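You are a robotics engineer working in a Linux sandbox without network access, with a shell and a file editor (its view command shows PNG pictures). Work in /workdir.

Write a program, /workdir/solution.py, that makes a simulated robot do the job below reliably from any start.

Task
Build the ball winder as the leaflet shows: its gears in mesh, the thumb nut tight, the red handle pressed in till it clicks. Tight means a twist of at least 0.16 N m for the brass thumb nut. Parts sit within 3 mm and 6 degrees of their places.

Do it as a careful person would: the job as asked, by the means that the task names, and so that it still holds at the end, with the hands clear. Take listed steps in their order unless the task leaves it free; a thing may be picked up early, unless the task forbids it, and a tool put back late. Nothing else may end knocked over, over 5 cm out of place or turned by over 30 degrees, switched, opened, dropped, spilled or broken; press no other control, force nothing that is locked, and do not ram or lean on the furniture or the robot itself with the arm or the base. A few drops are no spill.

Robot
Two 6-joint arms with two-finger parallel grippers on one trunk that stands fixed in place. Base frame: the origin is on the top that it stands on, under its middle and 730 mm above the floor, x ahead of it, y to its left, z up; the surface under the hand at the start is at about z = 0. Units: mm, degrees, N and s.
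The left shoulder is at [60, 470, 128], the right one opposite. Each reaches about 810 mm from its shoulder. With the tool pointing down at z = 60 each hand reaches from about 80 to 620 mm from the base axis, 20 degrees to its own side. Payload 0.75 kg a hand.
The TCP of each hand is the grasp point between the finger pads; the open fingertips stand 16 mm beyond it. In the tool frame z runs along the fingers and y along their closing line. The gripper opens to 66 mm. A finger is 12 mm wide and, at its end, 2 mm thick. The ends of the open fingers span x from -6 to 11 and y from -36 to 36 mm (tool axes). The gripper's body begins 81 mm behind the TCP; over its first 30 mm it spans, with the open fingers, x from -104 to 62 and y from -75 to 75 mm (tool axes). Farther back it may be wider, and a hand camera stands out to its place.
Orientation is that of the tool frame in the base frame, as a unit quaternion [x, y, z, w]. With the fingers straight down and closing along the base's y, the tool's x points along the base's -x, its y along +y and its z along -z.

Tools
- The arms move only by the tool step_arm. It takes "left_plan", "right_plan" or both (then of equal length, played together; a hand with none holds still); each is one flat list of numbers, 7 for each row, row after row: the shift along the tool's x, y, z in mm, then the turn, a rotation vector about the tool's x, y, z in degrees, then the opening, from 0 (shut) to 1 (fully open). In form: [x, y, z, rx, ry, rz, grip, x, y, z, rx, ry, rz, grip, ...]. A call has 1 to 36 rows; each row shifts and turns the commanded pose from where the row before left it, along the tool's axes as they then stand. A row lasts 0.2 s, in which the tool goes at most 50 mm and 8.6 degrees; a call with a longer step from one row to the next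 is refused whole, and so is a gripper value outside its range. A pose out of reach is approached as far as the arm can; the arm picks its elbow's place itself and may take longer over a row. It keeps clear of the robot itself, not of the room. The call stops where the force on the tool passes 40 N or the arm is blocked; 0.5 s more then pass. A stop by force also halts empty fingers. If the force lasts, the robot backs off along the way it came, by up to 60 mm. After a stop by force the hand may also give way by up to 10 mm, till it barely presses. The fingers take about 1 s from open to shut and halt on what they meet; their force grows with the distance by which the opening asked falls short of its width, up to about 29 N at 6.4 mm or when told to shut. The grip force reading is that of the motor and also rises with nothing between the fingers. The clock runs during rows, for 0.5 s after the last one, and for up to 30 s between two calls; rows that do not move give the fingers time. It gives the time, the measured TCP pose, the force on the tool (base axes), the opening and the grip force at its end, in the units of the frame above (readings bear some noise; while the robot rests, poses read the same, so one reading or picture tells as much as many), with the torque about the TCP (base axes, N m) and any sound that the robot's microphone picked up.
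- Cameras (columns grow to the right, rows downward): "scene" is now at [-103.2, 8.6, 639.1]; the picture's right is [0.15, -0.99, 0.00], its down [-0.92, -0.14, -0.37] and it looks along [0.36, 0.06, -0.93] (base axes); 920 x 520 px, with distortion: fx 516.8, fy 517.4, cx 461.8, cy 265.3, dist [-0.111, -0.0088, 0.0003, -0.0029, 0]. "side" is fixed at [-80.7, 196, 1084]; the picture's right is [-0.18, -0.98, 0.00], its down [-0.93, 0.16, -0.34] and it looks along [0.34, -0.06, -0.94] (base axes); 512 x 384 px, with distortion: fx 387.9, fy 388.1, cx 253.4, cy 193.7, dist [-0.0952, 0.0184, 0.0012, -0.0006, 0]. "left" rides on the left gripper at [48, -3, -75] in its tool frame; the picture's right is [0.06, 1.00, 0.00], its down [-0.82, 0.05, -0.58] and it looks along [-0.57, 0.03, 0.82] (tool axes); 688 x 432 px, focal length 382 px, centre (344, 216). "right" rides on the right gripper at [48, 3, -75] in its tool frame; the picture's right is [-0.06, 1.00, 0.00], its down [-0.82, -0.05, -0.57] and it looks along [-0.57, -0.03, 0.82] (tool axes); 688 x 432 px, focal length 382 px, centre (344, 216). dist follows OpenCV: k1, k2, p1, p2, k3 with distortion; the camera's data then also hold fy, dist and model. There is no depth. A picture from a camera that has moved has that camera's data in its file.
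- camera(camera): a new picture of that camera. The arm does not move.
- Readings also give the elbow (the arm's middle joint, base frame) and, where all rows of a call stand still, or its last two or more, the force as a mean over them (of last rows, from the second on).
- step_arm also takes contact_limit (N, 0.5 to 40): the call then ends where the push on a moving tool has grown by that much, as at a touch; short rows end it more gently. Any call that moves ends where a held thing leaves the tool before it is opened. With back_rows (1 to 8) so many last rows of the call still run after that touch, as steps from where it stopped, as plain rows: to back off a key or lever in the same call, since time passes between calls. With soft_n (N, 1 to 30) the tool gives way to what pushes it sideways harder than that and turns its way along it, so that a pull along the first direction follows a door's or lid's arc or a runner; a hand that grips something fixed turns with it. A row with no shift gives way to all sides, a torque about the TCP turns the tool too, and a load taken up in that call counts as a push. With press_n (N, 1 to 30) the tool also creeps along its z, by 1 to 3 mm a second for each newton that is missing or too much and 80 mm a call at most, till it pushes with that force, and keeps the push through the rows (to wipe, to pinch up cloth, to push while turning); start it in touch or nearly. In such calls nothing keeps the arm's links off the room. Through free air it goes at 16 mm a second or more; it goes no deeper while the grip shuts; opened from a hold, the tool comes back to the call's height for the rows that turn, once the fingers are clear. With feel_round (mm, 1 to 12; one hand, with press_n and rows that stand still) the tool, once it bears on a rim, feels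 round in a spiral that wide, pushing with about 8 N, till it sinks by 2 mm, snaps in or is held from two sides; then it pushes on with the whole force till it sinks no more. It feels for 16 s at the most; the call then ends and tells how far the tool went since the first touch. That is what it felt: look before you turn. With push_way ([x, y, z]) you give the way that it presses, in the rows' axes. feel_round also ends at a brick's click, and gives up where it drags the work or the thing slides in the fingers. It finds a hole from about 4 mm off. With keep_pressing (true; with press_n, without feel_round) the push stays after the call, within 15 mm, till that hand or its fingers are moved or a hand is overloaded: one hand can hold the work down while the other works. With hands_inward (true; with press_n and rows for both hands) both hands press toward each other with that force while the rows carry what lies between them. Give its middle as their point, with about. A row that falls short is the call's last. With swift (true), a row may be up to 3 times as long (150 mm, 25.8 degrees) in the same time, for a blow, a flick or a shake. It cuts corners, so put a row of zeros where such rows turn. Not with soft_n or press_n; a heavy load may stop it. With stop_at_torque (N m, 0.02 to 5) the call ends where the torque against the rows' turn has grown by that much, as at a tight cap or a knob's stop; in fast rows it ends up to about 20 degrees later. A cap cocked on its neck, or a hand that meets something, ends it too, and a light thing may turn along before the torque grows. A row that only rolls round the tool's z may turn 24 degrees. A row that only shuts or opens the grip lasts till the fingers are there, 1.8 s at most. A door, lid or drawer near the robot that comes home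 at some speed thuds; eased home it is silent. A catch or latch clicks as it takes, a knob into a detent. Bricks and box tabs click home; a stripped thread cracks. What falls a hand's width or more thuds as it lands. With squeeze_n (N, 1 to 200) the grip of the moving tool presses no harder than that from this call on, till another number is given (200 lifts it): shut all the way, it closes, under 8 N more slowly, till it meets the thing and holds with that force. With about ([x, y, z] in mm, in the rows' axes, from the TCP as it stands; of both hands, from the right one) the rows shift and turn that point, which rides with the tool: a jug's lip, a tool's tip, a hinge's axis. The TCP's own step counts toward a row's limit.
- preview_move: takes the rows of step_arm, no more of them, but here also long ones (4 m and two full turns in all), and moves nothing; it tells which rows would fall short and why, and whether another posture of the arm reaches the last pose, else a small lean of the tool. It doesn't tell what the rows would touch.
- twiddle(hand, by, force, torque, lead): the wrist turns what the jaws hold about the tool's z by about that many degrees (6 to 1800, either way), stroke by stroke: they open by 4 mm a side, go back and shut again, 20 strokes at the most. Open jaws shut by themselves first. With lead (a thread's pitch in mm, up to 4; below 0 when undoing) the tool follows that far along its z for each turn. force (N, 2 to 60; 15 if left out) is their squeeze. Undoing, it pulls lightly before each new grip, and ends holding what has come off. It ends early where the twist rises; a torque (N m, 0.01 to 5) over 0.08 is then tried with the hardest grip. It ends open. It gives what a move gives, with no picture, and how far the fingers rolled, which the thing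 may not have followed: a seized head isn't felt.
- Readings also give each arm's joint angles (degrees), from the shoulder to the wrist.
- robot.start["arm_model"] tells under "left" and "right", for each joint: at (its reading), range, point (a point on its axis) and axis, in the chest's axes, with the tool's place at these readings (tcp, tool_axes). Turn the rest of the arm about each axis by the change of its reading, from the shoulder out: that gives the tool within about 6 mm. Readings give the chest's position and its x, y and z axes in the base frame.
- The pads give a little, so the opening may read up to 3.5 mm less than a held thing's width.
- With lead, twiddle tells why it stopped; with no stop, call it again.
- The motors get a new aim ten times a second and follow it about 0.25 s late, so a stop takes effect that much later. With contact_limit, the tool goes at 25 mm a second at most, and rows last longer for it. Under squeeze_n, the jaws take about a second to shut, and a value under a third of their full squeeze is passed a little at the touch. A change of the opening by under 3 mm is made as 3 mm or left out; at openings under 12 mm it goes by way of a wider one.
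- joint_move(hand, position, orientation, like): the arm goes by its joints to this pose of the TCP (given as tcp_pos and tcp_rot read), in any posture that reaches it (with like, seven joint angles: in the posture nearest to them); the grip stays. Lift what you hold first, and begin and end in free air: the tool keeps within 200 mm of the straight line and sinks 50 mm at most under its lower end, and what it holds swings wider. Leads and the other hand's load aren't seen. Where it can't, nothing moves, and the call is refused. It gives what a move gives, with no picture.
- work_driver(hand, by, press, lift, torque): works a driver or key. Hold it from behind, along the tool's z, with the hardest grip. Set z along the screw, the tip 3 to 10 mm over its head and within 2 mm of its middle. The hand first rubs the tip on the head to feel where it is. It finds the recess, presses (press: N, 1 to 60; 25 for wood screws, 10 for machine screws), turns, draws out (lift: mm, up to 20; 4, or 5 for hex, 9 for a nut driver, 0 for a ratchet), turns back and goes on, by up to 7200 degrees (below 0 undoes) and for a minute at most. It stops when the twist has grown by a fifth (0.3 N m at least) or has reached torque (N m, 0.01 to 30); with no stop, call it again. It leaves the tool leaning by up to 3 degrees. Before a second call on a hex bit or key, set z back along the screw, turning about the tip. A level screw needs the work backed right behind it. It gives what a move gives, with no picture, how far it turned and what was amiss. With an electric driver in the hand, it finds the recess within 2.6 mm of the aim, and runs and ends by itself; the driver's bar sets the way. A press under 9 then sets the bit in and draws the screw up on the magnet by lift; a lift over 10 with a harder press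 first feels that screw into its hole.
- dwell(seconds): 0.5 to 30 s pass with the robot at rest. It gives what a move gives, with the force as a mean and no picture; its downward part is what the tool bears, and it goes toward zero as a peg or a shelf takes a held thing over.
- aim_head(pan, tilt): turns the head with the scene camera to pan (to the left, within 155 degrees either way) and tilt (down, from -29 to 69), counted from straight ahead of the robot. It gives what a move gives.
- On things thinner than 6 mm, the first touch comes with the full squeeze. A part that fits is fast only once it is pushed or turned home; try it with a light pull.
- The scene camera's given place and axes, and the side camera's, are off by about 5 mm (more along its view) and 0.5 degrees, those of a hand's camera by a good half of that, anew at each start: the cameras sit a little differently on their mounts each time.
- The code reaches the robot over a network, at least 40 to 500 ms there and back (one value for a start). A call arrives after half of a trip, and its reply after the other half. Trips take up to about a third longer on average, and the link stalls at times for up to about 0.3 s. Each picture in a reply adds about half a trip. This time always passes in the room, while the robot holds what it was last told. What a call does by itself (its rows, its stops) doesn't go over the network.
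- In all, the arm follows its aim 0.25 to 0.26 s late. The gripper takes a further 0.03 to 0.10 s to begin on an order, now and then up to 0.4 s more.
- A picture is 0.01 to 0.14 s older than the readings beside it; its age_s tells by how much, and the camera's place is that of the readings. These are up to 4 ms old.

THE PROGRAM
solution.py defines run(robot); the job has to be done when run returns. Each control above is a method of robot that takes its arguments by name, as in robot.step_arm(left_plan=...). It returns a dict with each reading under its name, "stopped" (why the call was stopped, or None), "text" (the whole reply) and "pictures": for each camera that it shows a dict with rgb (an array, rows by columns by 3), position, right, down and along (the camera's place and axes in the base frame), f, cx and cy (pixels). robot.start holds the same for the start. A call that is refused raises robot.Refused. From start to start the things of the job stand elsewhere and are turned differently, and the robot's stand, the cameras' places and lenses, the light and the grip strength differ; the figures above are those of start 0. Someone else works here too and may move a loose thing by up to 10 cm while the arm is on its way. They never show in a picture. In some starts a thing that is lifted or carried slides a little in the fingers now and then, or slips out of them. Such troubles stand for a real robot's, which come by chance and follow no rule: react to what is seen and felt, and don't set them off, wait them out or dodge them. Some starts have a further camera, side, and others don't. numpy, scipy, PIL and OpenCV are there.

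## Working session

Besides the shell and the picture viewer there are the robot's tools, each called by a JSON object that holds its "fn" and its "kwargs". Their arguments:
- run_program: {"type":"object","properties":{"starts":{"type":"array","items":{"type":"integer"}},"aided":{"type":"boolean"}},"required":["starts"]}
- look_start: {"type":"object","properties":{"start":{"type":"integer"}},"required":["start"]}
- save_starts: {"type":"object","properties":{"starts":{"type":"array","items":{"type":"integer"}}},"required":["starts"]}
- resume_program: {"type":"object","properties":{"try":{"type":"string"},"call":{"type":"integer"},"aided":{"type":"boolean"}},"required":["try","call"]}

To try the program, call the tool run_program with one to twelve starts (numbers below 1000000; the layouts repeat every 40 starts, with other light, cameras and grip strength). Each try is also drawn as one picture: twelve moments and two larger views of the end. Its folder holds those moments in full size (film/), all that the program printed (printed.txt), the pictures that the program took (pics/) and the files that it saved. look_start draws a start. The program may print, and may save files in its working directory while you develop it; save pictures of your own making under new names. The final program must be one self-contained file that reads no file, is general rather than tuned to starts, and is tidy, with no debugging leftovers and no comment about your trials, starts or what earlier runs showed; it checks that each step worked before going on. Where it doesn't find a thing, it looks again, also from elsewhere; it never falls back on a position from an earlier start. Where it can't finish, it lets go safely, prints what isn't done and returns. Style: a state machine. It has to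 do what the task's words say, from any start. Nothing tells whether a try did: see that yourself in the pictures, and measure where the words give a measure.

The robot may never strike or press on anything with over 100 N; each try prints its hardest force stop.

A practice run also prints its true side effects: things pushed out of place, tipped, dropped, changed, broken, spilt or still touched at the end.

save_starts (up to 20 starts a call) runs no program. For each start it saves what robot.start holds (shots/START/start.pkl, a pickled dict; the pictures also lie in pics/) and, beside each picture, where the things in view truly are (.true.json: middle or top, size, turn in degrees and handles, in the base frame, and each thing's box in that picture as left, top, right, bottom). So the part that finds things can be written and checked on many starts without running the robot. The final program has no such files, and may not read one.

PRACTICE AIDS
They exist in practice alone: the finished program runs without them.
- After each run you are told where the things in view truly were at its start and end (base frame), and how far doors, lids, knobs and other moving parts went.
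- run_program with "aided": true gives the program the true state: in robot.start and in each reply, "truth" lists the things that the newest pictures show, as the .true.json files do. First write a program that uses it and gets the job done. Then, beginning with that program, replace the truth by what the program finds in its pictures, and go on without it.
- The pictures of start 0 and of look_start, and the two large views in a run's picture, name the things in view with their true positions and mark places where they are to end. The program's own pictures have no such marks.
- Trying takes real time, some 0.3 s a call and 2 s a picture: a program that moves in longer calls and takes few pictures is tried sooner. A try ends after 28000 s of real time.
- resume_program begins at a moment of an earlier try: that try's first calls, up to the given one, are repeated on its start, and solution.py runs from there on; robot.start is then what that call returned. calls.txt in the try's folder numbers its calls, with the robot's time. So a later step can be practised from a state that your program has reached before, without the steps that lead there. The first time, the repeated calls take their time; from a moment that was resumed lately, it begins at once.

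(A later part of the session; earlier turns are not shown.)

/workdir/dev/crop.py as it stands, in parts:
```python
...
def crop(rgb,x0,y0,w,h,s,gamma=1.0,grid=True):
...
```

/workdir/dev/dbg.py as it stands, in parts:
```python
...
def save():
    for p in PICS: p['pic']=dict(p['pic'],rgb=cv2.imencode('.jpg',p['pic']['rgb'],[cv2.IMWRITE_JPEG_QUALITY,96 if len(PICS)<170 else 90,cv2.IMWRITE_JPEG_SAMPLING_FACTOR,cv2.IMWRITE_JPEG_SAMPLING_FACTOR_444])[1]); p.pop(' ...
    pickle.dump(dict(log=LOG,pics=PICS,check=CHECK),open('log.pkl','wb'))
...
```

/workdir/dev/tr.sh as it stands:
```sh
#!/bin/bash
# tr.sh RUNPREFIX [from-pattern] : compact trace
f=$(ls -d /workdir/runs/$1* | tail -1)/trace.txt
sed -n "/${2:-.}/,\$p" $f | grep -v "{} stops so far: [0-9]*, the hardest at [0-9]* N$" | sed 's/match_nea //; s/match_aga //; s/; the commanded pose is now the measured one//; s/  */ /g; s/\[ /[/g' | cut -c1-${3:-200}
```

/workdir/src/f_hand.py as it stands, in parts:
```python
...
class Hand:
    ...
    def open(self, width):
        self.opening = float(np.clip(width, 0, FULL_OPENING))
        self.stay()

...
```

{"fn": "run_program", "kwargs": {"starts": [136,120,144,145,146,147,148,149,150,151,152,153]}}

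```text
start 136: the program ran to its end; ended at 688 s after 317 calls; force stops 0; side effects: none; picture: runs/032_start136/film.png
truly, at the start (base frame, mm): small gear middle [293.0, 175.0, 20.0], turned 112.0 degrees; yarn spindle middle [135.0, 309.0, 67.0], turned 97.0 degrees; crank wheel middle [98.0, -204.0, 24.0], turned 116.0 degrees; yarn guide middle [250.0, 270.0, 63.0], turned -90.0 degrees; brass thumb nut middle [235.0, -201.0, 16.0], turned 40.0 degrees; crank handle middle [264.0, 6.0, 17.0], turned -63.0 degrees; winder project board middle [190.0, 20.0, 14.0], turned -90.0 degrees; ball winder leaflet middle [509.0, 234.0, 133.0], turned -102.0 degrees; red jumper middle [466.0, -107.0, 24.0], its own corners (two of the hem, then the upper outer ends) [[479.0, -11.0, 5.0], [554.0, -193.0, 3.0], [491.0, -150.0, 8.0], [411.0, -112.0, 3.0]], the middle of its top edge [532.0, -83.0, 1.0], 20% lying open; ball winder base middle [145.0, 25.0, 49.0], turned -90.0 degrees
truly, at the end (base frame, mm): small gear middle [144.0, 27.0, 50.0], turned 99.0 degrees; yarn spindle middle [145.0, 70.0, 96.0], turned 97.0 degrees; crank wheel middle [144.0, -51.0, 54.0], turned 56.0 degrees; yarn guide middle [145.0, 144.0, 73.0], turned -90.0 degrees; brass thumb nut middle [144.0, -50.0, 77.0], turned 30.0 degrees; crank handle middle [165.0, -20.0, 76.0], turned 5.0 degrees; ball winder leaflet middle [509.0, 234.0, 133.0], turned -102.0 degrees
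The ball winder is built.

start 120: the program ran to its end; ended at 732 s after 370 calls; force stops 0; side effects: none; picture: runs/032_start120/film.png
truly, at the start (base frame, mm): small gear middle [258.0, -145.0, 20.0], turned 78.0 degrees; yarn spindle middle [124.0, 282.0, 67.0], turned 71.0 degrees; crank wheel middle [150.0, -205.0, 24.0], turned -90.0 degrees; yarn guide middle [250.0, 270.0, 63.0], turned -90.0 degrees; brass thumb nut middle [234.0, -64.0, 16.0], turned -77.0 degrees; crank handle middle [203.0, 212.0, 17.0], turned 112.0 degrees; winder project board middle [190.0, 20.0, 14.0], turned -90.0 degrees; ball winder base middle [145.0, 25.0, 49.0], turned -90.0 degrees; red jumper middle [466.0, -107.0, 24.0], its own corners (two of the hem, then the upper outer ends) [[479.0, -11.0, 5.0], [554.0, -193.0, 3.0], [491.0, -150.0, 8.0], [411.0, -113.0, 3.0]], the middle of its top edge [532.0, -83.0, 1.0], 20% lying open; ball winder leaflet middle [460.0, 300.0, 133.0], turned -90.0 degrees
truly, at the end (base frame, mm): small gear middle [144.0, 28.0, 50.0], turned 77.0 degrees; yarn spindle middle [144.0, 70.0, 96.0], turned 90.0 degrees; crank wheel middle [144.0, -50.0, 54.0], turned -113.0 degrees; yarn guide middle [145.0, 145.0, 73.0], turned -91.0 degrees; brass thumb nut middle [144.0, -50.0, 77.0], turned -52.0 degrees; crank handle middle [129.0, -84.0, 76.0], turned 67.0 degrees; ball winder leaflet middle [460.0, 300.0, 133.0], turned -90.0 degrees
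Setback: the small gear is not where it was.
Setback: the thumb nut is not in its seat.
The ball winder is built.

start 144: the program ran to its end; ended at 699 s after 354 calls; force stops 0; side effects: none; picture: runs/032_start144/film.png
truly, at the start (base frame, mm): small gear middle [300.0, 138.0, 20.0], turned -165.0 degrees; yarn spindle middle [112.0, 255.0, 67.0], turned 143.0 degrees; crank wheel middle [206.0, -262.0, 24.0], turned 28.0 degrees; yarn guide middle [250.0, 220.0, 63.0], turned -90.0 degrees; brass thumb nut middle [257.0, -41.0, 16.0], turned 7.0 degrees; crank handle middle [313.0, -57.0, 14.0], turned -66.0 degrees; ball winder leaflet middle [468.0, 188.0, 133.0], turned -87.0 degrees; winder project board middle [190.0, -30.0, 14.0], turned -90.0 degrees; ball winder base middle [145.0, -25.0, 49.0], turned -90.0 degrees; red jumper middle [466.0, -157.0, 24.0], its own corners (two of the hem, then the upper outer ends) [[479.0, -61.0, 5.0], [554.0, -243.0, 3.0], [491.0, -200.0, 8.0], [411.0, -162.0, 3.0]], the middle of its top edge [532.0, -133.0, 1.0], 20% lying open
truly, at the end (base frame, mm): small gear middle [145.0, -24.0, 50.0], turned -137.0 degrees; yarn spindle middle [146.0, 19.0, 96.0], turned 171.0 degrees; crank wheel middle [144.0, -101.0, 54.0], turned 20.0 degrees; yarn guide middle [146.0, 93.0, 73.0], turned -90.0 degrees; brass thumb nut middle [144.0, -101.0, 77.0], turned 27.0 degrees; crank handle middle [179.0, -89.0, 76.0], turned 15.0 degrees; ball winder leaflet middle [468.0, 188.0, 133.0], turned -87.0 degrees; red jumper middle [466.0, -157.0, 24.0], its own corners (two of the hem, then the upper outer ends) [[479.0, -61.0, 5.0], [554.0, -243.0, 3.0], [491.0, -200.0, 8.0], [411.0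, -162.0, 3.0]], the middle of its top edge [532.0, -133.0, 1.0], 20% lying open
The ball winder is built.

start 145: the program ran to its end; ended at 746 s after 331 calls; force stops 0; side effects: none; picture: runs/032_start145/film.png
truly, at the start (base frame, mm): small gear middle [271.0, -167.0, 20.0], turned -155.0 degrees; yarn spindle middle [289.0, 61.0, 67.0], turned 9.0 degrees; crank wheel middle [65.0, -250.0, 23.0], turned -106.0 degrees; yarn guide middle [250.0, 220.0, 63.0], turned -90.0 degrees; brass thumb nut middle [251.0, -48.0, 16.0], turned 145.0 degrees; crank handle middle [55.0, 228.0, 8.0], turned -179.0 degrees; ball winder leaflet middle [481.0, 248.0, 133.0], turned -87.0 degrees; red jumper middle [466.0, -157.0, 24.0], its own corners (two of the hem, then the upper outer ends) [[479.0, -61.0, 5.0], [554.0, -243.0, 3.0], [491.0, -200.0, 8.0], [411.0, -162.0, 3.0]], the middle of its top edge [532.0, -133.0, 1.0], 20% lying open; ball winder base middle [145.0, -25.0, 49.0], turned -90.0 degrees; winder project board middle [190.0, -30.0, 14.0], turned -90.0 degrees
truly, at the end (base frame, mm): small gear middle [145.0, -25.0, 50.0], turned -171.0 degrees; yarn spindle middle [144.0, 17.0, 96.0], turned 9.0 degrees; crank wheel middle [144.0, -103.0, 54.0], turned -165.0 degrees; yarn guide middle [145.0, 92.0, 73.0], turned -90.0 degrees; brass thumb nut middle [144.0, -103.0, 77.0], turned 129.0 degrees; crank handle middle [109.0, -112.0, 76.0], turned -67.0 degrees; ball winder leaflet middle [481.0, 248.0, 133.0], turned -87.0 degrees; red jumper middle [466.0, -157.0, 24.0], its own corners (two of the hem, then the upper outer ends) [[479.0, -61.0, 5.0], [554.0, -243.0, 3.0], [491.0, -200.0, 8.0], [411.0,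 -162.0, 3.0]], the middle of its top edge [532.0, -133.0, 1.0], 20% lying open
Setback: the crank wheel is not where it was.
The ball winder is built.

start 146: the program ran to its end; ended at 745 s after 335 calls; force stops 0; side effects: none; picture: runs/032_start146/film.png
truly, at the start (base frame, mm): small gear middle [286.0, 28.0, 20.0], turned 114.0 degrees; yarn spindle middle [127.0, 317.0, 67.0], turned -108.0 degrees; crank wheel middle [206.0, -214.0, 24.0], turned 129.0 degrees; yarn guide middle [250.0, 270.0, 63.0], turned -90.0 degrees; brass thumb nut middle [304.0, 153.0, 16.0], turned 149.0 degrees; crank handle middle [241.0, 116.0, 17.0], turned -58.0 degrees; ball winder leaflet middle [505.0, 229.0, 133.0], turned -103.0 degrees; red jumper middle [466.0, -107.0, 24.0], its own corners (two of the hem, then the upper outer ends) [[479.0, -11.0, 5.0], [554.0, -193.0, 3.0], [491.0, -150.0, 8.0], [411.0, -112.0, 3.0]], the middle of its top edge [532.0, -83.0, 1.0], 20% lying open; winder project board middle [190.0, 20.0, 14.0], turned -90.0 degrees; ball winder base middle [145.0, 25.0, 49.0], turned -90.0 degrees
truly, at the end (base frame, mm): small gear middle [144.0, 30.0, 50.0], turned 122.0 degrees; yarn spindle middle [144.0, 72.0, 96.0], turned -114.0 degrees; crank wheel middle [142.0, -48.0, 54.0], turned 115.0 degrees; yarn guide middle [145.0, 147.0, 73.0], turned -91.0 degrees; brass thumb nut middle [142.0, -47.0, 77.0], turned 63.0 degrees; crank handle middle [127.0, -14.0, 76.0], turned 13.0 degrees; ball winder leaflet middle [523.0, 225.0, 133.0], turned -102.0 degrees
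Setback: the yarn guide is not where it was.
The ball winder is built.

start 147: the program ran to its end; ended at 720 s after 362 calls; force stops 0; side effects: none; picture: runs/032_start147/film.png
truly, at the start (base frame, mm): small gear middle [301.0, 139.0, 20.0], turned -122.0 degrees; yarn spindle middle [92.0, 293.0, 67.0], turned 72.0 degrees; crank wheel middle [263.0, -192.0, 24.0], turned 85.0 degrees; yarn guide middle [250.0, 270.0, 63.0], turned -90.0 degrees; brass thumb nut middle [315.0, 58.0, 10.0], turned -123.0 degrees; crank handle middle [238.0, 168.0, 17.0], turned 30.0 degrees; ball winder leaflet middle [505.0, 252.0, 133.0], turned -86.0 degrees; winder project board middle [190.0, 20.0, 14.0], turned -90.0 degrees; ball winder base middle [145.0, 25.0, 49.0], turned -90.0 degrees; red jumper middle [466.0, -107.0, 24.0], its own corners (two of the hem, then the upper outer ends) [[479.0, -11.0, 5.0], [554.0, -193.0, 3.0], [491.0, -150.0, 8.0], [411.0, -113.0, 3.0]], the middle of its top edge [532.0, -83.0, 1.0], 20% lying open
truly, at the end (base frame, mm): small gear middle [145.0, 28.0, 50.0], turned -88.0 degrees; yarn spindle middle [145.0, 70.0, 96.0], turned 101.0 degrees; crank wheel middle [145.0, -50.0, 54.0], turned 60.0 degrees; yarn guide middle [145.0, 145.0, 73.0], turned -91.0 degrees; brass thumb nut middle [145.0, -50.0, 77.0], turned 83.0 degrees; crank handle middle [163.0, -18.0, 76.0], turned 72.0 degrees; ball winder leaflet middle [505.0, 252.0, 133.0], turned -86.0 degrees
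The ball winder is built.

start 148: the program ran to its end; ended at 606 s after 329 calls; force stops 0; side effects: none; picture: runs/032_start148/film.png
truly, at the start (base frame, mm): small gear middle [255.0, 41.0, 20.0], turned 92.0 degrees; yarn spindle middle [77.0, 262.0, 67.0], turned 154.0 degrees; crank wheel middle [245.0, -214.0, 24.0], turned 72.0 degrees; yarn guide middle [250.0, 270.0, 63.0], turned -90.0 degrees; brass thumb nut middle [283.0, -116.0, 16.0], turned -11.0 degrees; crank handle middle [319.0, 23.0, 13.0], turned -79.0 degrees; ball winder leaflet middle [511.0, 243.0, 133.0], turned -101.0 degrees; winder project board middle [190.0, 20.0, 14.0], turned -90.0 degrees; ball winder base middle [145.0, 25.0, 49.0], turned -90.0 degrees; red jumper middle [466.0, -107.0, 24.0], its own corners (two of the hem, then the upper outer ends) [[479.0, -11.0, 5.0], [554.0, -193.0, 3.0], [491.0, -150.0, 8.0], [411.0, -113.0, 3.0]], the middle of its top edge [532.0, -83.0, 1.0], 20% lying open
truly, at the end (base frame, mm): small gear middle [144.0, 26.0, 50.0], turned 30.0 degrees; yarn spindle middle [144.0, 68.0, 96.0], turned -167.0 degrees; crank wheel middle [143.0, -52.0, 54.0], turned 51.0 degrees; yarn guide middle [145.0, 143.0, 73.0], turned -91.0 degrees; brass thumb nut middle [143.0, -51.0, 77.0], turned -22.0 degrees; crank handle middle [166.0, -23.0, 76.0], turned 3.0 degrees; ball winder leaflet middle [511.0, 243.0, 133.0], turned -101.0 degrees
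The ball winder is built.

start 149: the program ran to its end; ended at 630 s after 319 calls; force stops 0; side effects: none; picture: runs/032_start149/film.png
truly, at the start (base frame, mm): small gear middle [280.0, 180.0, 20.0], turned -152.0 degrees; yarn spindle middle [131.0, 232.0, 67.0], turned 76.0 degrees; crank wheel middle [150.0, -205.0, 24.0], turned -90.0 degrees; yarn guide middle [250.0, 270.0, 63.0], turned -90.0 degrees; brass thumb nut middle [270.0, -173.0, 16.0], turned 178.0 degrees; crank handle middle [238.0, -126.0, 17.0], turned 116.0 degrees; ball winder leaflet middle [504.0, 210.0, 133.0], turned -90.0 degrees; winder project board middle [190.0, 20.0, 14.0], turned -90.0 degrees; ball winder base middle [145.0, 25.0, 49.0], turned -90.0 degrees; red jumper middle [466.0, -107.0, 24.0], its own corners (two of the hem, then the upper outer ends) [[479.0, -11.0, 5.0], [554.0, -193.0, 3.0], [491.0, -150.0, 8.0], [411.0, -112.0, 3.0]], the middle of its top edge [532.0, -83.0, 1.0], 20% lying open
truly, at the end (base frame, mm): small gear middle [144.0, 27.0, 50.0], turned -145.0 degrees; yarn spindle middle [145.0, 70.0, 96.0], turned 108.0 degrees; crank wheel middle [145.0, -50.0, 54.0], turned -117.0 degrees; yarn guide middle [144.0, 144.0, 73.0], turned -89.0 degrees; brass thumb nut middle [145.0, -50.0, 77.0], turned 125.0 degrees; crank handle middle [128.0, -83.0, 76.0], turned -43.0 degrees; ball winder leaflet middle [504.0, 210.0, 133.0], turned -90.0 degrees
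The ball winder is built.

start 150: the program ran to its end; ended at 730 s after 377 calls; force stops 0; side effects: none; picture: runs/032_start150/film.png
truly, at the start (base frame, mm): small gear middle [253.0, -92.0, 20.0], turned 163.0 degrees; yarn spindle middle [89.0, 244.0, 67.0], turned -36.0 degrees; crank wheel middle [98.0, -192.0, 24.0], turned -90.0 degrees; yarn guide middle [250.0, 270.0, 63.0], turned -90.0 degrees; brass thumb nut middle [251.0, -166.0, 16.0], turned -101.0 degrees; crank handle middle [277.0, 161.0, 17.0], turned -102.0 degrees; ball winder leaflet middle [468.0, 275.0, 133.0], turned -96.0 degrees; red jumper middle [466.0, -107.0, 24.0], its own corners (two of the hem, then the upper outer ends) [[479.0, -11.0, 5.0], [554.0, -193.0, 3.0], [491.0, -150.0, 8.0], [411.0, -112.0, 3.0]], the middle of its top edge [532.0, -83.0, 1.0], 20% lying open
truly, at the end (base frame, mm): small gear middle [144.0, 27.0, 50.0], turned 143.0 degrees; yarn spindle middle [144.0, 69.0, 96.0], turned 1.0 degrees; crank wheel middle [144.0, -50.0, 54.0], turned -144.0 degrees; yarn guide middle [145.0, 144.0, 73.0], turned -91.0 degrees; brass thumb nut middle [144.0, -50.0, 77.0], turned -118.0 degrees; crank handle middle [114.0, -72.0, 76.0], turned 13.0 degrees; ball winder leaflet middle [468.0, 275.0, 133.0], turned -96.0 degrees
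Setback: the right arm was stopped: stopped in row 6 (right hand): the held thing left the tool; the commanded pose is now the measured one.
The ball winder is built.

start 151: the program ran to its end; ended at 550 s after 297 calls; force stops 0; side effects: none; picture: runs/032_start151/film.png
truly, at the start (base frame, mm): small gear middle [304.0, 141.0, 20.0], turned -164.0 degrees; yarn spindle middle [81.0, 214.0, 67.0], turned -109.0 degrees; crank wheel middle [150.0, -255.0, 24.0], turned -90.0 degrees; yarn guide middle [250.0, 220.0, 63.0], turned -90.0 degrees; brass thumb nut middle [284.0, -184.0, 16.0], turned 54.0 degrees; crank handle middle [304.0, -26.0, 15.0], turned 74.0 degrees; winder project board middle [190.0, -30.0, 14.0], turned -90.0 degrees; ball winder base middle [145.0, -25.0, 49.0], turned -90.0 degrees; red jumper middle [466.0, -157.0, 24.0], its own corners (two of the hem, then the upper outer ends) [[479.0, -61.0, 5.0], [554.0, -243.0, 3.0], [491.0, -200.0, 8.0], [411.0, -163.0, 3.0]], the middle of its top edge [532.0, -133.0, 1.0], 20% lying open; ball winder leaflet middle [483.0, 203.0, 133.0], turned -82.0 degrees
truly, at the end (base frame, mm): small gear middle [145.0, -22.0, 50.0], turned -165.0 degrees; yarn spindle middle [145.0, 20.0, 96.0], turned -70.0 degrees; crank wheel middle [145.0, -99.0, 54.0], turned -122.0 degrees; yarn guide middle [145.0, 95.0, 73.0], turned -91.0 degrees; brass thumb nut middle [145.0, -99.0, 77.0], turned 41.0 degrees; crank handle middle [126.0, -131.0, 76.0], turned 3.0 degrees; ball winder leaflet middle [483.0, 203.0, 133.0], turned -82.0 degrees; red jumper middle [466.0, -157.0, 24.0], its own corners (two of the hem, then the upper outer ends) [[479.0, -61.0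, 5.0], [554.0, -243.0, 3.0], [491.0, -200.0, 8.0], [411.0, -163.0, 3.0]], the middle of its top edge [532.0, -133.0, 1.0], 20% lying open
The ball winder is built.

start 152: the program ran to its end; ended at 622 s after 326 calls; force stops 0; side effects: none; picture: runs/032_start152/film.png
truly, at the start (base frame, mm): small gear middle [310.0, 132.0, 19.0], turned -11.0 degrees; yarn spindle middle [122.0, 297.0, 67.0], turned 47.0 degrees; crank wheel middle [70.0, -191.0, 23.0], turned 90.0 degrees; yarn guide middle [250.0, 270.0, 63.0], turned -90.0 degrees; brass thumb nut middle [239.0, 113.0, 16.0], turned -90.0 degrees; crank handle middle [222.0, 210.0, 17.0], turned 171.0 degrees; ball winder leaflet middle [505.0, 233.0, 133.0], turned -103.0 degrees; red jumper middle [466.0, -107.0, 24.0], its own corners (two of the hem, then the upper outer ends) [[479.0, -11.0, 5.0], [554.0, -193.0, 3.0], [491.0, -150.0, 8.0], [411.0, -112.0, 3.0]], the middle of its top edge [532.0, -83.0, 1.0], 20% lying open; winder project board middle [190.0, 20.0, 14.0], turned -90.0 degrees; ball winder base middle [145.0, 25.0, 49.0], turned -90.0 degrees
truly, at the end (base frame, mm): small gear middle [145.0, 29.0, 50.0], turned 143.0 degrees; yarn spindle middle [145.0, 71.0, 96.0], turned 67.0 degrees; crank wheel middle [145.0, -49.0, 54.0], turned 22.0 degrees; yarn guide middle [146.0, 146.0, 73.0], turned -89.0 degrees; brass thumb nut middle [145.0, -49.0, 77.0], turned -85.0 degrees; crank handle middle [179.0, -35.0, 76.0], turned 108.0 degrees; ball winder leaflet middle [505.0, 233.0, 133.0], turned -103.0 degrees
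The ball winder is built.

start 153: the program ran to its end; ended at 653 s after 323 calls; force stops 0; side effects: none; picture: runs/032_start153/film.png
truly, at the start (base frame, mm): small gear middle [300.0, 104.0, 20.0], turned 34.0 degrees; yarn spindle middle [167.0, 308.0, 67.0], turned 26.0 degrees; crank wheel middle [175.0, -214.0, 24.0], turned 151.0 degrees; yarn guide middle [250.0, 270.0, 63.0], turned -90.0 degrees; brass thumb nut middle [297.0, -130.0, 16.0], turned -2.0 degrees; crank handle middle [273.0, 195.0, 17.0], turned -116.0 degrees; ball winder leaflet middle [495.0, 240.0, 133.0], turned -94.0 degrees; winder project board middle [190.0, 20.0, 14.0], turned -90.0 degrees; ball winder base middle [145.0, 25.0, 49.0], turned -90.0 degrees; red jumper middle [466.0, -107.0, 24.0], its own corners (two of the hem, then the upper outer ends) [[479.0, -11.0, 5.0], [554.0, -193.0, 3.0], [491.0, -150.0, 8.0], [411.0, -112.0, 3.0]], the middle of its top edge [532.0, -83.0, 1.0], 20% lying open
truly, at the end (base frame, mm): small gear middle [144.0, 28.0, 50.0], turned 69.0 degrees; yarn spindle middle [145.0, 70.0, 96.0], turned 26.0 degrees; crank wheel middle [144.0, -50.0, 54.0], turned 118.0 degrees; yarn guide middle [145.0, 145.0, 73.0], turned -89.0 degrees; brass thumb nut middle [144.0, -50.0, 77.0], turned -53.0 degrees; crank handle middle [127.0, -17.0, 76.0], turned 14.0 degrees; ball winder leaflet middle [495.0, 240.0, 133.0], turned -94.0 degrees
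Setback: the left arm was stopped: stopped in row 16 (left hand): the held thing left the tool; the commanded pose is now the measured one.
The ball winder is built.
```

```bash
cd /workdir && dev/tr.sh 032_start146 "" 200 | head -150; ls runs/032_start146/film
```

```text
== find_winder [2] t=0.0 real=2 small gear 
== survey [6] t=10.3 real=10 small gear 
 [7] pic 3 overview True [-0.2 -0.6 0. ]
 find_part small gear q0.71 [141.4 3.2 8.9] tilt 0.1 yaw -14.2
 find_part spindle q0.70 [-16.9 293.4 8.5] tilt 0.3 yaw 0.1
 find_part crank wheel q0.79 [61.2 -238.9 8.7] tilt 0.0 yaw -2.8
 find_part thumb nut q0.95 [159.5 128.3 9. ] tilt 0.0 yaw 0.0
 find_part handle q0.89 [114.7 61. 17.1] tilt 86.9 yaw -147.2
 find_part yarn guide q0.92 [105.6 245.6 10.8] tilt 0.5 yaw -0.8
== choose [7] t=10.3 real=44 small gear 
 mount left q0.76 [2.1 -2.2 4.7 0. 0.2 -0.2]
 [16] pic 6 l d=12.9/3.1 at [-2.7 62.4 167.6] w 65.9
 [19] pic 7 l d=1.8/2.6 at [-0.5 28.2 163.6] w 65.9
 [22] pic 8 l d=1.8/0.7 at [20.3 7.4 164.8] w 65.9
== approach [22] t=47.6 real=79 small gear left
 [25] pic 9 l d=1.6/0.3 at [143.9 1.3 93.5] w 42.2
 match_lyi small gear q0.75 [141.1 1. 8.7] tilt 0.3 yaw -14.2
 [27] settle 1x [-0. -0.1 1.1] F [1.9, -2.5, 5.3]
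 [28] pic 10 l LOOSE d=0.0/0.0 at [141.9 -0.7 59.6] w 42.2
 match_lyi small gear q0.67 [140.8 0.2 8.9] tilt 0.4 yaw -14.3
== take [28] t=58.0 real=94 small gear left
 [30] settle 0x [-0.8 0.1 -0.6] F [2.5, -4.7, 11.2]
 [33] pic 11 l LOOSE d=0.0/0.0 at [141.7 -1.6 64.8] w 20.7
 small gear q0.55 [140.3 0.5 34.1] tilt 0.1 yaw -14.9
== route [33] t=64.8 real=107 small gear left
== align [33] t=64.8 real=107 small gear left
 [36] pic 12 l d=1.2/0.1 at [1.5 3.4 114.4] w 20.7
 small gear q0.57 [-0.5 4.7 83.3] tilt 0.9 yaw -0.3
 [38] pic 13 l d=0.1/0.1 at [2.5 1.2 103.3] w 20.7
 small gear q0.60 [0.8 2.8 72.1] tilt 0.2 yaw -0.3
== enter [38] t=72.2 real=121 small gear left
 [39] glide to [0. 2.7 66.8] miss [0.5 -0.3 -1.1] [0.1 -0.2 -0.3] F [1.8, -3.2, 5.4]
 [40] glide to [0. 2.7 62.7] miss [0.3 0.1 0.1] [0.1 -0.2 -0. ] F [-0.8, -1.3, 3.7]
 [41] glide to [0. 2.7 59.8] miss [0.5 0.3 0.3] [0.1 -0.2 0.1] F [0.5, -1.6, 3.3]
 [42] glide to [0. 2.7 57.1] miss [-0.3 -0.1 0.1] [-0.1 0.3 0.2] F [-0.1, -3.3, 5.3]
 [43] glide to [0. 2.7 54.2] miss [-0.5 -1.1 0.9] [-0.3 -0. -0.1] F [0.7, -1.2, 5.2]
 [44] pic 14 l d=0.3/0.0 at [1.1 0.3 86.4] w 20.7
 small gear q0.61 [-0.6 1.7 55.3] tilt 0.5 yaw -0.2
== lower [44] t=79.3 real=131 small gear left
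 [45] glide to [0. 2.7 52.5] miss [-0.5 -0.7 1.4] [-0.3 0.2 -0.2] F [-0.6, 1.8, 2.9]
 [46] glide to [0. 2.7 50.9] miss [-0.5 -0.8 -0.8] [0.1 -0.1 0.1] F [0.1, -2.3, 5.4]
 [47] glide to [0. 2.7 47.2] miss [-0.3 -0.9 0.1] [-0.2 0. 0.2] F [-0.2, -6.4, 5.1]
 [48] glide to [0. 2.7 44.3] miss [-0.4 -0.5 2.1] [-0.1 -0. 0.1] F [-0.5, -6.8, 6.9]
 [49] glide to [0. 2.7 43.4] miss [-0.3 -0.5 0. ] [-0.3 -0.1 0.1] F [0.6, -9.7, 7.0]
 [50] glide to [0. 2.7 40.4] miss [-0.5 -0.3 0.7] [-0.1 0.4 -0.5] F [-0.6, -6.7, 6.5]
 [51] glide to [0. 2.7 37.5] miss [-0.3 -0.4 0.6] [0.1 0.4 -0.2] F [0.7, -9.1, 7.3]
 [52] pic 15 l d=0.2/0.1 at [1.6 0.5 69.5] w 20.7
 small gear q0.60 [0.1 2. 38.1] tilt 0.7 yaw -0.5
== release [52] t=89.2 real=159 small gear left
== verify [54] t=94.7 real=171 small gear left
 [55] pic 16 l d=0.2/0.0 at [4.7 4.8 107.6] w 40.3
 small gear q0.63 [0.3 2.5 36.4] tilt 0.7 yaw -3.7
== survey [55] t=94.7 real=172 spindle left
 [58] pic 17 overview True [-0.2 -0.2 0. ]
 find_part spindle q0.71 [-17. 293. 8.5] tilt 0.2 yaw 0.1
 find_part crank wheel q0.78 [61.1 -239.3 8.7] tilt 0.1 yaw -2.8
 find_part thumb nut q0.94 [159.4 128. 9. ] tilt 0.0 yaw 0.0
 find_part handle q0.91 [114.5 60.2 15.7] tilt 87.3 yaw -147.1
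 find_part yarn guide q0.93 [105.6 245.2 11. ] tilt 0.4 yaw -0.9
== choose [58] t=101.1 real=184 spindle left
== approach [58] t=101.1 real=184 spindle left
 [61] pic 18 l d=1.2/0.3 at [-14.9 289.7 172.2] w 60.3
 match_lyi spindle q0.79 [-17.5 291.7 9.4] tilt 0.2 yaw -0.1
 [62] settle 0x [0.2 0.6 -1.4] F [-0.7, 1.0, 6.2]
 [63] pic 19 l d=0.4/0.2 at [-16.3 290.8 140.5] w 60.3
 match_lyi spindle q0.75 [-17.6 291.1 9.6] tilt 0.2 yaw -0.1
== take [63] t=115.4 real=196 spindle left
 [66] settle 1x [-0.5 -1. -0.1] F [4.6, -5.0, 1.2]
 [69] pic 20 l d=0.1/0.0 at [-17.4 292.5 144.2] w 35.9
 spindle q0.80 [-17.8 294.3 36.5] tilt 0.3 yaw 0.2
== route [69] t=123.2 real=204 spindle left
== align [69] t=123.2 real=204 spindle left
 [72] pic 21 l d=0.3/0.2 at [0.4 43.1 221. ] w 35.9
 spindle q0.51 [-0.8 44.5 112.7] tilt 0.3 yaw 20.1
 [74] pic 22 l d=0.1/0.1 at [1.4 44. 209.6] w 35.9
 spindle q0.50 [0.3 45.2 101.3] tilt 0.2 yaw 20.2
== enter [74] t=131.3 real=216 spindle left
 [75] glide to [0. 45. 96.8] miss [0.3 -0.1 0.6] [0.2 0.1 -0.1] F [4.0, -16.5, 4.8]
 [76] glide to [0. 45. 94.4] miss [0.8 -0.7 0. ] [-0.3 -0.3 -0.2] F [3.9, -18.1, 5.0]
 [77] glide to [0. 45. 91.4] miss [-0.6 -0.5 0.9] [-0.2 0.1 -0.1] F [0.8, -3.5, 6.2]
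 [78] glide to [0. 45. 89.3] miss [0. 0.7 -0.3] [0.1 0.1 0.1] F [0.9, -3.5, 6.5]
 [79] glide to [0. 45. 86.1] miss [0.1 0.6 1.3] [0.1 0. -0. ] F [0.7, -3.8, 5.4]
 [80] glide to [0. 45. 84.4] miss [0.4 -0.2 -0.8] [-0. -0.1 -0.1] F [0.2, 1.7, 3.5]
 [81] pic 23 l d=0.1/0.0 at [1.2 43.9 191.8] w 35.9
 spindle q0.49 [0.3 44.6 83.5] tilt 0.1 yaw 19.9
== lower [81] t=139.8 real=227 spindle left
 [82] glide to [0. 45. 52.5] miss [-0.1 -0.7 0.8] [-0.2 -0. 0.3] F [0.9, -1.5, 5.5]
 [83] glide to [0. 45. 50.3] miss [-0.2 -0.5 0.4] [-0.2 0. -0.1] F [-0.7, 0.6, 4.0]
 [84] glide to [0. 45. 47.7] miss [-0.1 -0.4 2.4] [-0.2 0. -0.1] F [0.6, -4.5, 11.4]
 [85] glide to [0. 45. 47.1] miss [0.2 -0.6 2.7] [-0.4 -0.1 -0.1] F [0.1, -1.1, 13.6]
 [86] glide to [0. 45. 49.8] miss [-0.1 -0.7 0.3] [-0.2 0. -0.1] F [-3.5, 10.6, 2.0]
 [87] glide to [0. 45. 50.2] miss [-0.1 0.3 -3.5] [0.7 0.1 0.5] F [-2.8, 8.9, -2.0]
 [88] glide to [0. 45. 43.7] miss [-0.2 0.2 -1.4] [0.1 0.1 -0.2] F [2.4, -18.3, 1.8]
 [89] glide to [0. 45. 39.3] miss [-0.3 0.3 0.1] [0. 0.1 -0.3] F [2.0, -18.0, 2.2]
 [90] glide to [0. 45. 37.5] miss [0. 0.1 1.7] [-0.2 -0.3 -0.3] F [3.3, -14.6, 8.3]
 [91] pic 24 l d=0.3/0.1 at [-0.2 44.5 147.6] w 35.9
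 spindle q0.62 [0.4 44.6 39.4] tilt 0.9 yaw -0.3
== release [91] t=152.9 real=255 spindle left
== verify [93] t=159.1 real=262 spindle left
 [94] pic 25 l d=0.3/0.0 at [0.6 46.9 189.5] w 55.9
 spindle q0.62 [0.4 44.6 39.3] tilt 0.3 yaw -0.3
== survey [94] t=159.1 real=263 crank wheel left
 [97] pic 26 overview True [-0.1 -0.2 0. ]
 find_part crank wheel q0.78 [61. -239.3 8.7] tilt 0.1 yaw -2.8
 find_part thumb nut q0.94 [159.2 128. 8.9] tilt 0.0 yaw 0.0
 find_part handle q0.90 [113.7 60.1 16.8] tilt 87.0 yaw -146.9
 find_part yarn guide q0.93 [105.6 245.1 10.9] tilt 0.4 yaw -0.8
== choose [97] t=165.2 real=272 crank wheel left
 mount right q0.94 [-0.7 3. 0.2 0.3 -0.2 -0.1]
 [106] pic 29 r d=13.2/3.8 at [12.4 -79.4 190. ] w 65.9
 [109] pic 30 r d=2.1/3.9 at [-0.1 -28.9 186. ] w 65.9
 [112] pic 31 r d=2.4/1.0 at [18.7 -11.9 189.6] w 65.9
== approach [112] t=195.6 real=302 crank wheel right
 [115] pic 32 r d=2.5/0.5 at [64.6 -235.7 97. ] w 48.1
 match_lyi crank wheel q0.82 [59.8 -238.2 10. ] tilt 0.5 yaw -2.7
 [116] settle 0x [0.5 0.2 -0.8] F [0.3, 1.2, 6.8]
 [117] pic 33 r d=0.8/0.2 at [60.7 -236.9 63.1] w 48.1
 match_lyi crank wheel q0.76 [59.7 -238.4 9.9] tilt 0.4 yaw -2.8
== take [117] t=204.8 real=313 crank wheel right
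 [119] settle 0x [0.6 0.6 -0.9] F [-0.2, 0.6, 6.4]
 [122] pic 34 r d=0.2/0.0 at [60.7 -237.3 68.7] w 26.6
 crank wheel q0.75 [59.8 -238.3 36.7] tilt 0.5 yaw -2.8
== route [122] t=211.6 real=320 crank wheel right
== align [122] t=211.6 real=320 crank wheel right
 [125] pic 35 r d=0.6/0.1 at [0.7 -73.6 136.9] w 26.6
 crank wheel q0.71 [-0.2 -74.5 104.7] tilt 0.3 yaw -16.2
 [127] pic 36 r d=0.1/0.1 at [0.4 -74.7 125.2] w 26.6
 crank wheel q0.70 [-0.5 -75.8 92.9] tilt 0.5 yaw -16.2
== enter [127] t=219.3 real=332 crank wheel right
 [128] glide to [-0. -74.6 89.3] miss [0.2 0.2 0.1] [0.1 -0.2 -0. ] F [-0.4, 1.7, 4.2]
 [129] glide to [-0. -74.6 86.4] miss [-1.6 -0.1 1. ] [0.1 0.4 0.1] F [-0.2, 1.6, 4.4]
 [130] glide to [-0. -74.6 84.4] miss [0.4 -1.3 -2.4] [-0.3 -0.1 0. ] F [-1.3, -6.4, -1.1]
 [131] glide to [-0. -74.6 79. ] miss [0.8 0.5 1.9] [-0. -0.1 0. ] F [0.6, 3.0, 4.6]
 [132] glide to [-0. -74.6 77.9] miss [-1.5 -0.2 0.6] [0.1 0.3 -0.1] F [0.1, 0.7, 3.0]
 [133] glide to [-0. -74.6 75.5] miss [-0.2 -0.7 0.4] [0. 0. -0.] F [0.1, 1.9, 4.3]
 [134] pic 37 r d=0.5/0.0 at [0.5 -74. 108.2] w 26.6
 crank wheel q0.76 [-0.3 -74.8 76. ] tilt 0.1 yaw -16.2
== lower [134] t=228.8 real=345 crank wheel right
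 [135] glide to [0. -74.6 52.5] miss [0.1 0.8 1.3] [-0. -0.1 0.3] F [1.0, 3.0, 4.2]
 [136] glide to [0. -74.6 50.8] miss [-0.3 0.5 -2.6] [0.1 -0.1 -0. ] F [0.4, 6.3, 2.6]
 [137] glide to [0. -74.6 45.2] miss [-0.4 0.6 2.4] [0.3 0.3 -0. ] F [0.3, 6.7, 4.1]
 [138] glide to [0. -74.6 44.6] miss [-0.5 0.4 0.5] [0.1 0.1 -0. ] F [0.5, 4.6, 5.3]
 [139] glide to [0. -74.6 42.2] miss [-0.2 0.4 1. ] [-0. -0.3 0. ] F [-0.8, 0.8, 2.2]
 [140] glide to [0. -74.6 40.1] miss [-0.4 -0.1 -0.1] [-0.3 0.2 0.1] F [0.2, 7.5, 5.4]
 [141] glide to [0. -74.6 37.5] miss [-0.2 0.1 1.2] [-0.2 0.1 -0.2] F [-0.4, 6.9, 11.3]
 [142] pic 38 r d=0.4/0.1 at [0.5 -73.7 71.3] w 26.6
 crank wheel q0.66 [-0.5 -74.6 39.5] tilt 0.3 yaw -16.0
== release [142] t=240.0 real=374 crank wheel right
== verify [144] t=245.5 real=385 crank wheel right
 [145] pic 39 r d=0.2/0.0 at [2.6 -76.1 110.1] w 46.2
00_0s.png
01_29s.png
02_69s.png
03_101s.png
04_152s.png
05_207s.png
06_252s.png
07_350s.png
08_472s.png
09_578s.png
10_662s.png
11_745s.png
```

View /workdir/runs/032_start146/film.png

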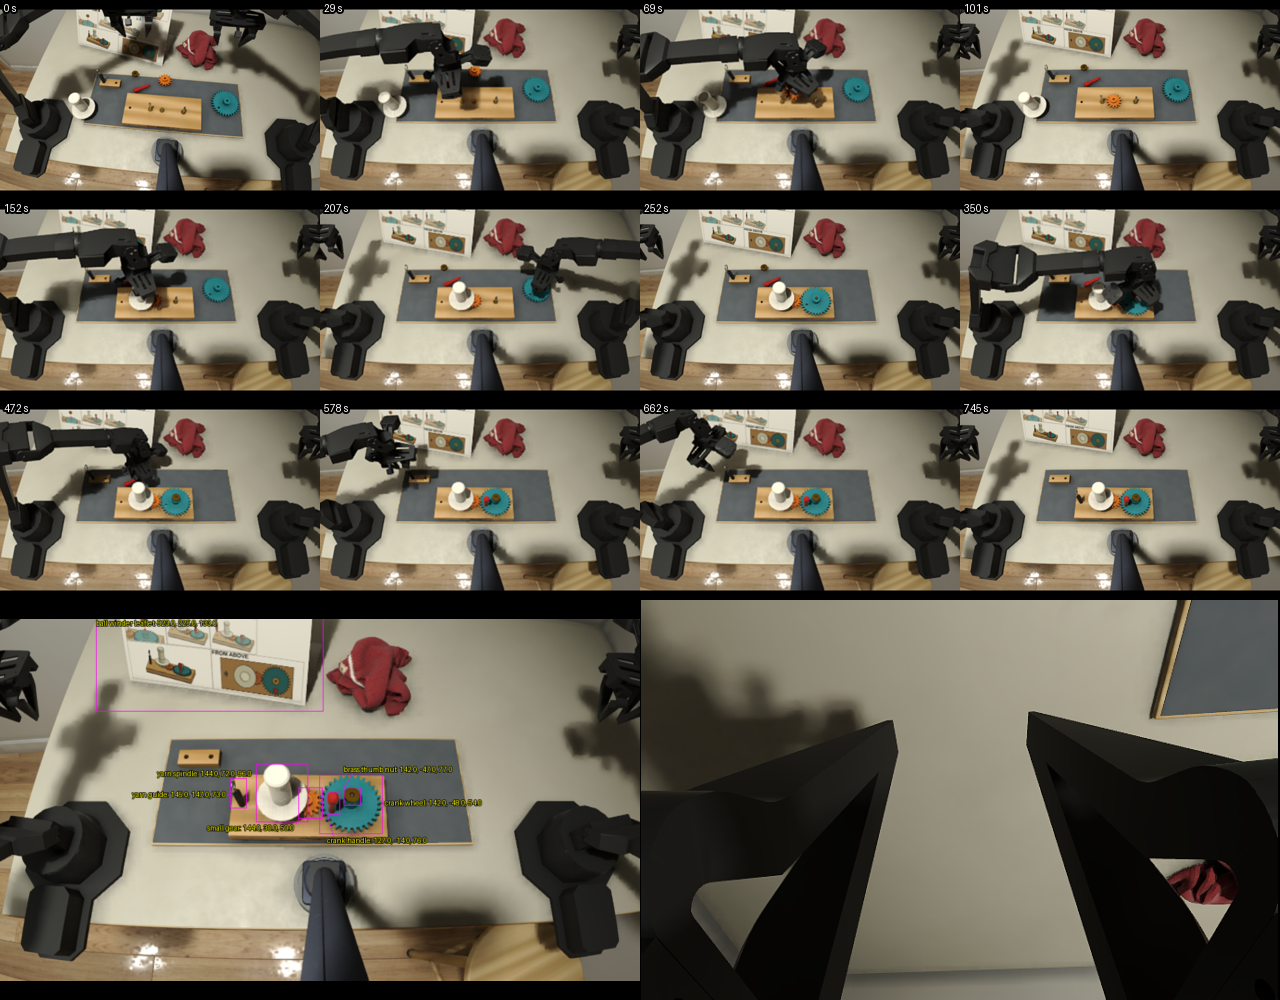

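```bash
cd /workdir && dev/tr.sh 032_start146 "" 200 | sed -n '/== survey.*yarn guide/,$p' | grep -v glide | head -90; python3 - <<'P'
from PIL import Image
import glob
fs=sorted(glob.glob('/workdir/runs/032_start146/film/*.png'))
ims=[Image.open(f) for f in fs]
print(ims[0].size)
w,h=ims[0].size
sel=[3,6,7,8,9,10,11]
W=Image.new('RGB',(3*560,3*300))
for i,k in enumerate(sel):
    W.paste(ims[k].crop((0,0,int(w*0.62),int(h*0.6))).resize((560,300)),((i%3)*560,(i//3)*300))
W.save('/workdir/view/a.png')
P
```

```text
== survey [279] t=537.6 real=832 yarn guide right
 [282] pic 68 overview True [-1.7 1.5 -0.8]
 find_part yarn guide q0.92 [103.7 244.7 11. ] tilt 0.2 yaw -0.1
== choose [282] t=543.8 real=838 yarn guide right
== approach [282] t=543.8 real=838 yarn guide left
 [285] pic 69 l d=0.8/0.1 at [92.4 244.6 126.2] w 32.9
 match_lyi yarn guide q0.42 [103.4 244.4 10.9] tilt 0.2 yaw -0.1
 find_part yarn guide q0.68 [248.7 205.1 11. ] tilt 96.7 yaw 152.1
== choose [286] t=578.4 real=891 yarn guide left
== approach [286] t=578.4 real=895 yarn guide left
 [289] pic 70 l LOOSE d=0.0/0.0 at [254.3 217.3 71.8] w 32.9
 match_lyi yarn guide q0.07 [249.2 204.9 6.5] tilt 90.0 yaw 158.0
 find_part yarn guide q0.44 [275.9 269.8 7.6] tilt 88.4 yaw 150.4
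 [291] settle 1x [0.1 -0.1 -0. ] F [-2.4, 0.6, 6.6]
 [292] pic 71 l LOOSE d=0.0/0.0 at [264.9 211. 41.1] w 32.9
 match_lyi yarn guide q0.14 [276.1 269.5 6.4] tilt 90.1 yaw -9.9
 find_part yarn guide q0.33 [290.6 280.1 17.2] tilt 91.7 yaw -0.1
 SETBACK the yarn guide is not where it was
== recover [292] t=607.1 real=944 yarn guide left
== survey [294] t=616.0 real=951 yarn guide left
 [297] pic 72 overview True [-1.7 1.5 -0.7]
 find_part yarn guide q0.90 [103.8 244.7 10.9] tilt 0.2 yaw -0.1
== search [297] t=622.9 real=957 yarn guide left
 [300] pic 73 l d=0.4/0.2 at [82.5 234.1 132.4] w 65.9
 find_part yarn guide q0.64 [103.7 244.9 10.6] tilt 0.6 yaw 0.9
 [303] pic 74 l d=0.2/0.3 at [113.6 266.9 129.4] w 65.9
 find_part yarn guide q0.86 [103.1 244.7 11.1] tilt 0.6 yaw -0.2
== choose [303] t=663.5 real=1017 yarn guide left
== approach [303] t=663.5 real=1017 yarn guide left
 [306] pic 75 l d=0.1/0.1 at [91.8 246. 128.2] w 32.9
 match_lyi yarn guide q0.45 [103.2 244.9 11.1] tilt 0.5 yaw -0.1
 find_part yarn guide q0.75 [102.4 244. 13. ] tilt 0.7 yaw 1.9
 [307] settle 0x [1. -1.5 1. ] F [0.1, -0.2, 6.3]
 [308] pic 76 l d=0.2/0.0 at [96.8 242.8 95.4] w 32.9
 match_lyi yarn guide q0.46 [102.5 244.2 12.7] tilt 0.8 yaw 1.7
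 find_part yarn guide q0.77 [103.7 244.8 10.3] tilt 0.2 yaw -0.5
== take [308] t=686.7 real=1053 yarn guide left
 [310] settle 0x [0.5 -0.7 0.1] F [-0.6, -2.2, 6.9]
 [313] pic 77 l d=0.2/0.0 at [104.4 245. 100.5] w 12.6
 yarn guide q0.55 [104.3 244.9 38.9] tilt 0.3 yaw -0.0
== route [313] t=699.6 real=1064 yarn guide left
== sight [313] t=699.6 real=1064 yarn guide left
 [317] pic 78 l d=0.3/0.1 at [-1.2 137.2 109.9] w 12.6
 yarn guide q0.59 [0.5 137.6 48.5] tilt 1.7 yaw 0.9
== enter [317] t=705.3 real=1070 yarn guide left
== press [324] t=716.1 real=1083 yarn guide left
 [326] push (10, 8) {'push_way': [0.16237521114569334, -0.0071213198639284575, 0.9867033888706305]} tcp [-0.3 119.4 82. ] tilt 9.4 F [1.9, -2.5, 14.3] T [0.25, 0.0, 0.02]
 [327] push (1, 6) {} tcp [-0.4 119.9 81.9] tilt 9.4 F [3.1, 2.0, 3.5] T [-0.35, -0.16, -0.09]
== release [327] t=721.9 real=1095 yarn guide left
== verify [329] t=726.8 real=1104 yarn guide left
 [330] pic 79 l d=0.2/0.2 at [-11.6 118.9 124.4] w 32.9
 yarn guide q0.62 [-0.6 120.1 20.6] tilt 0.1 yaw 0.1
 [333] pic 80 l d=0.7/0.1 at [18.3 120.7 124.3] w 32.9
 loop yarn guide q1.00 [-1. 120.9 22.2] tilt 0.4 yaw -0.6
== finish [333] t=731.5 real=1115 left
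(640, 400)
```

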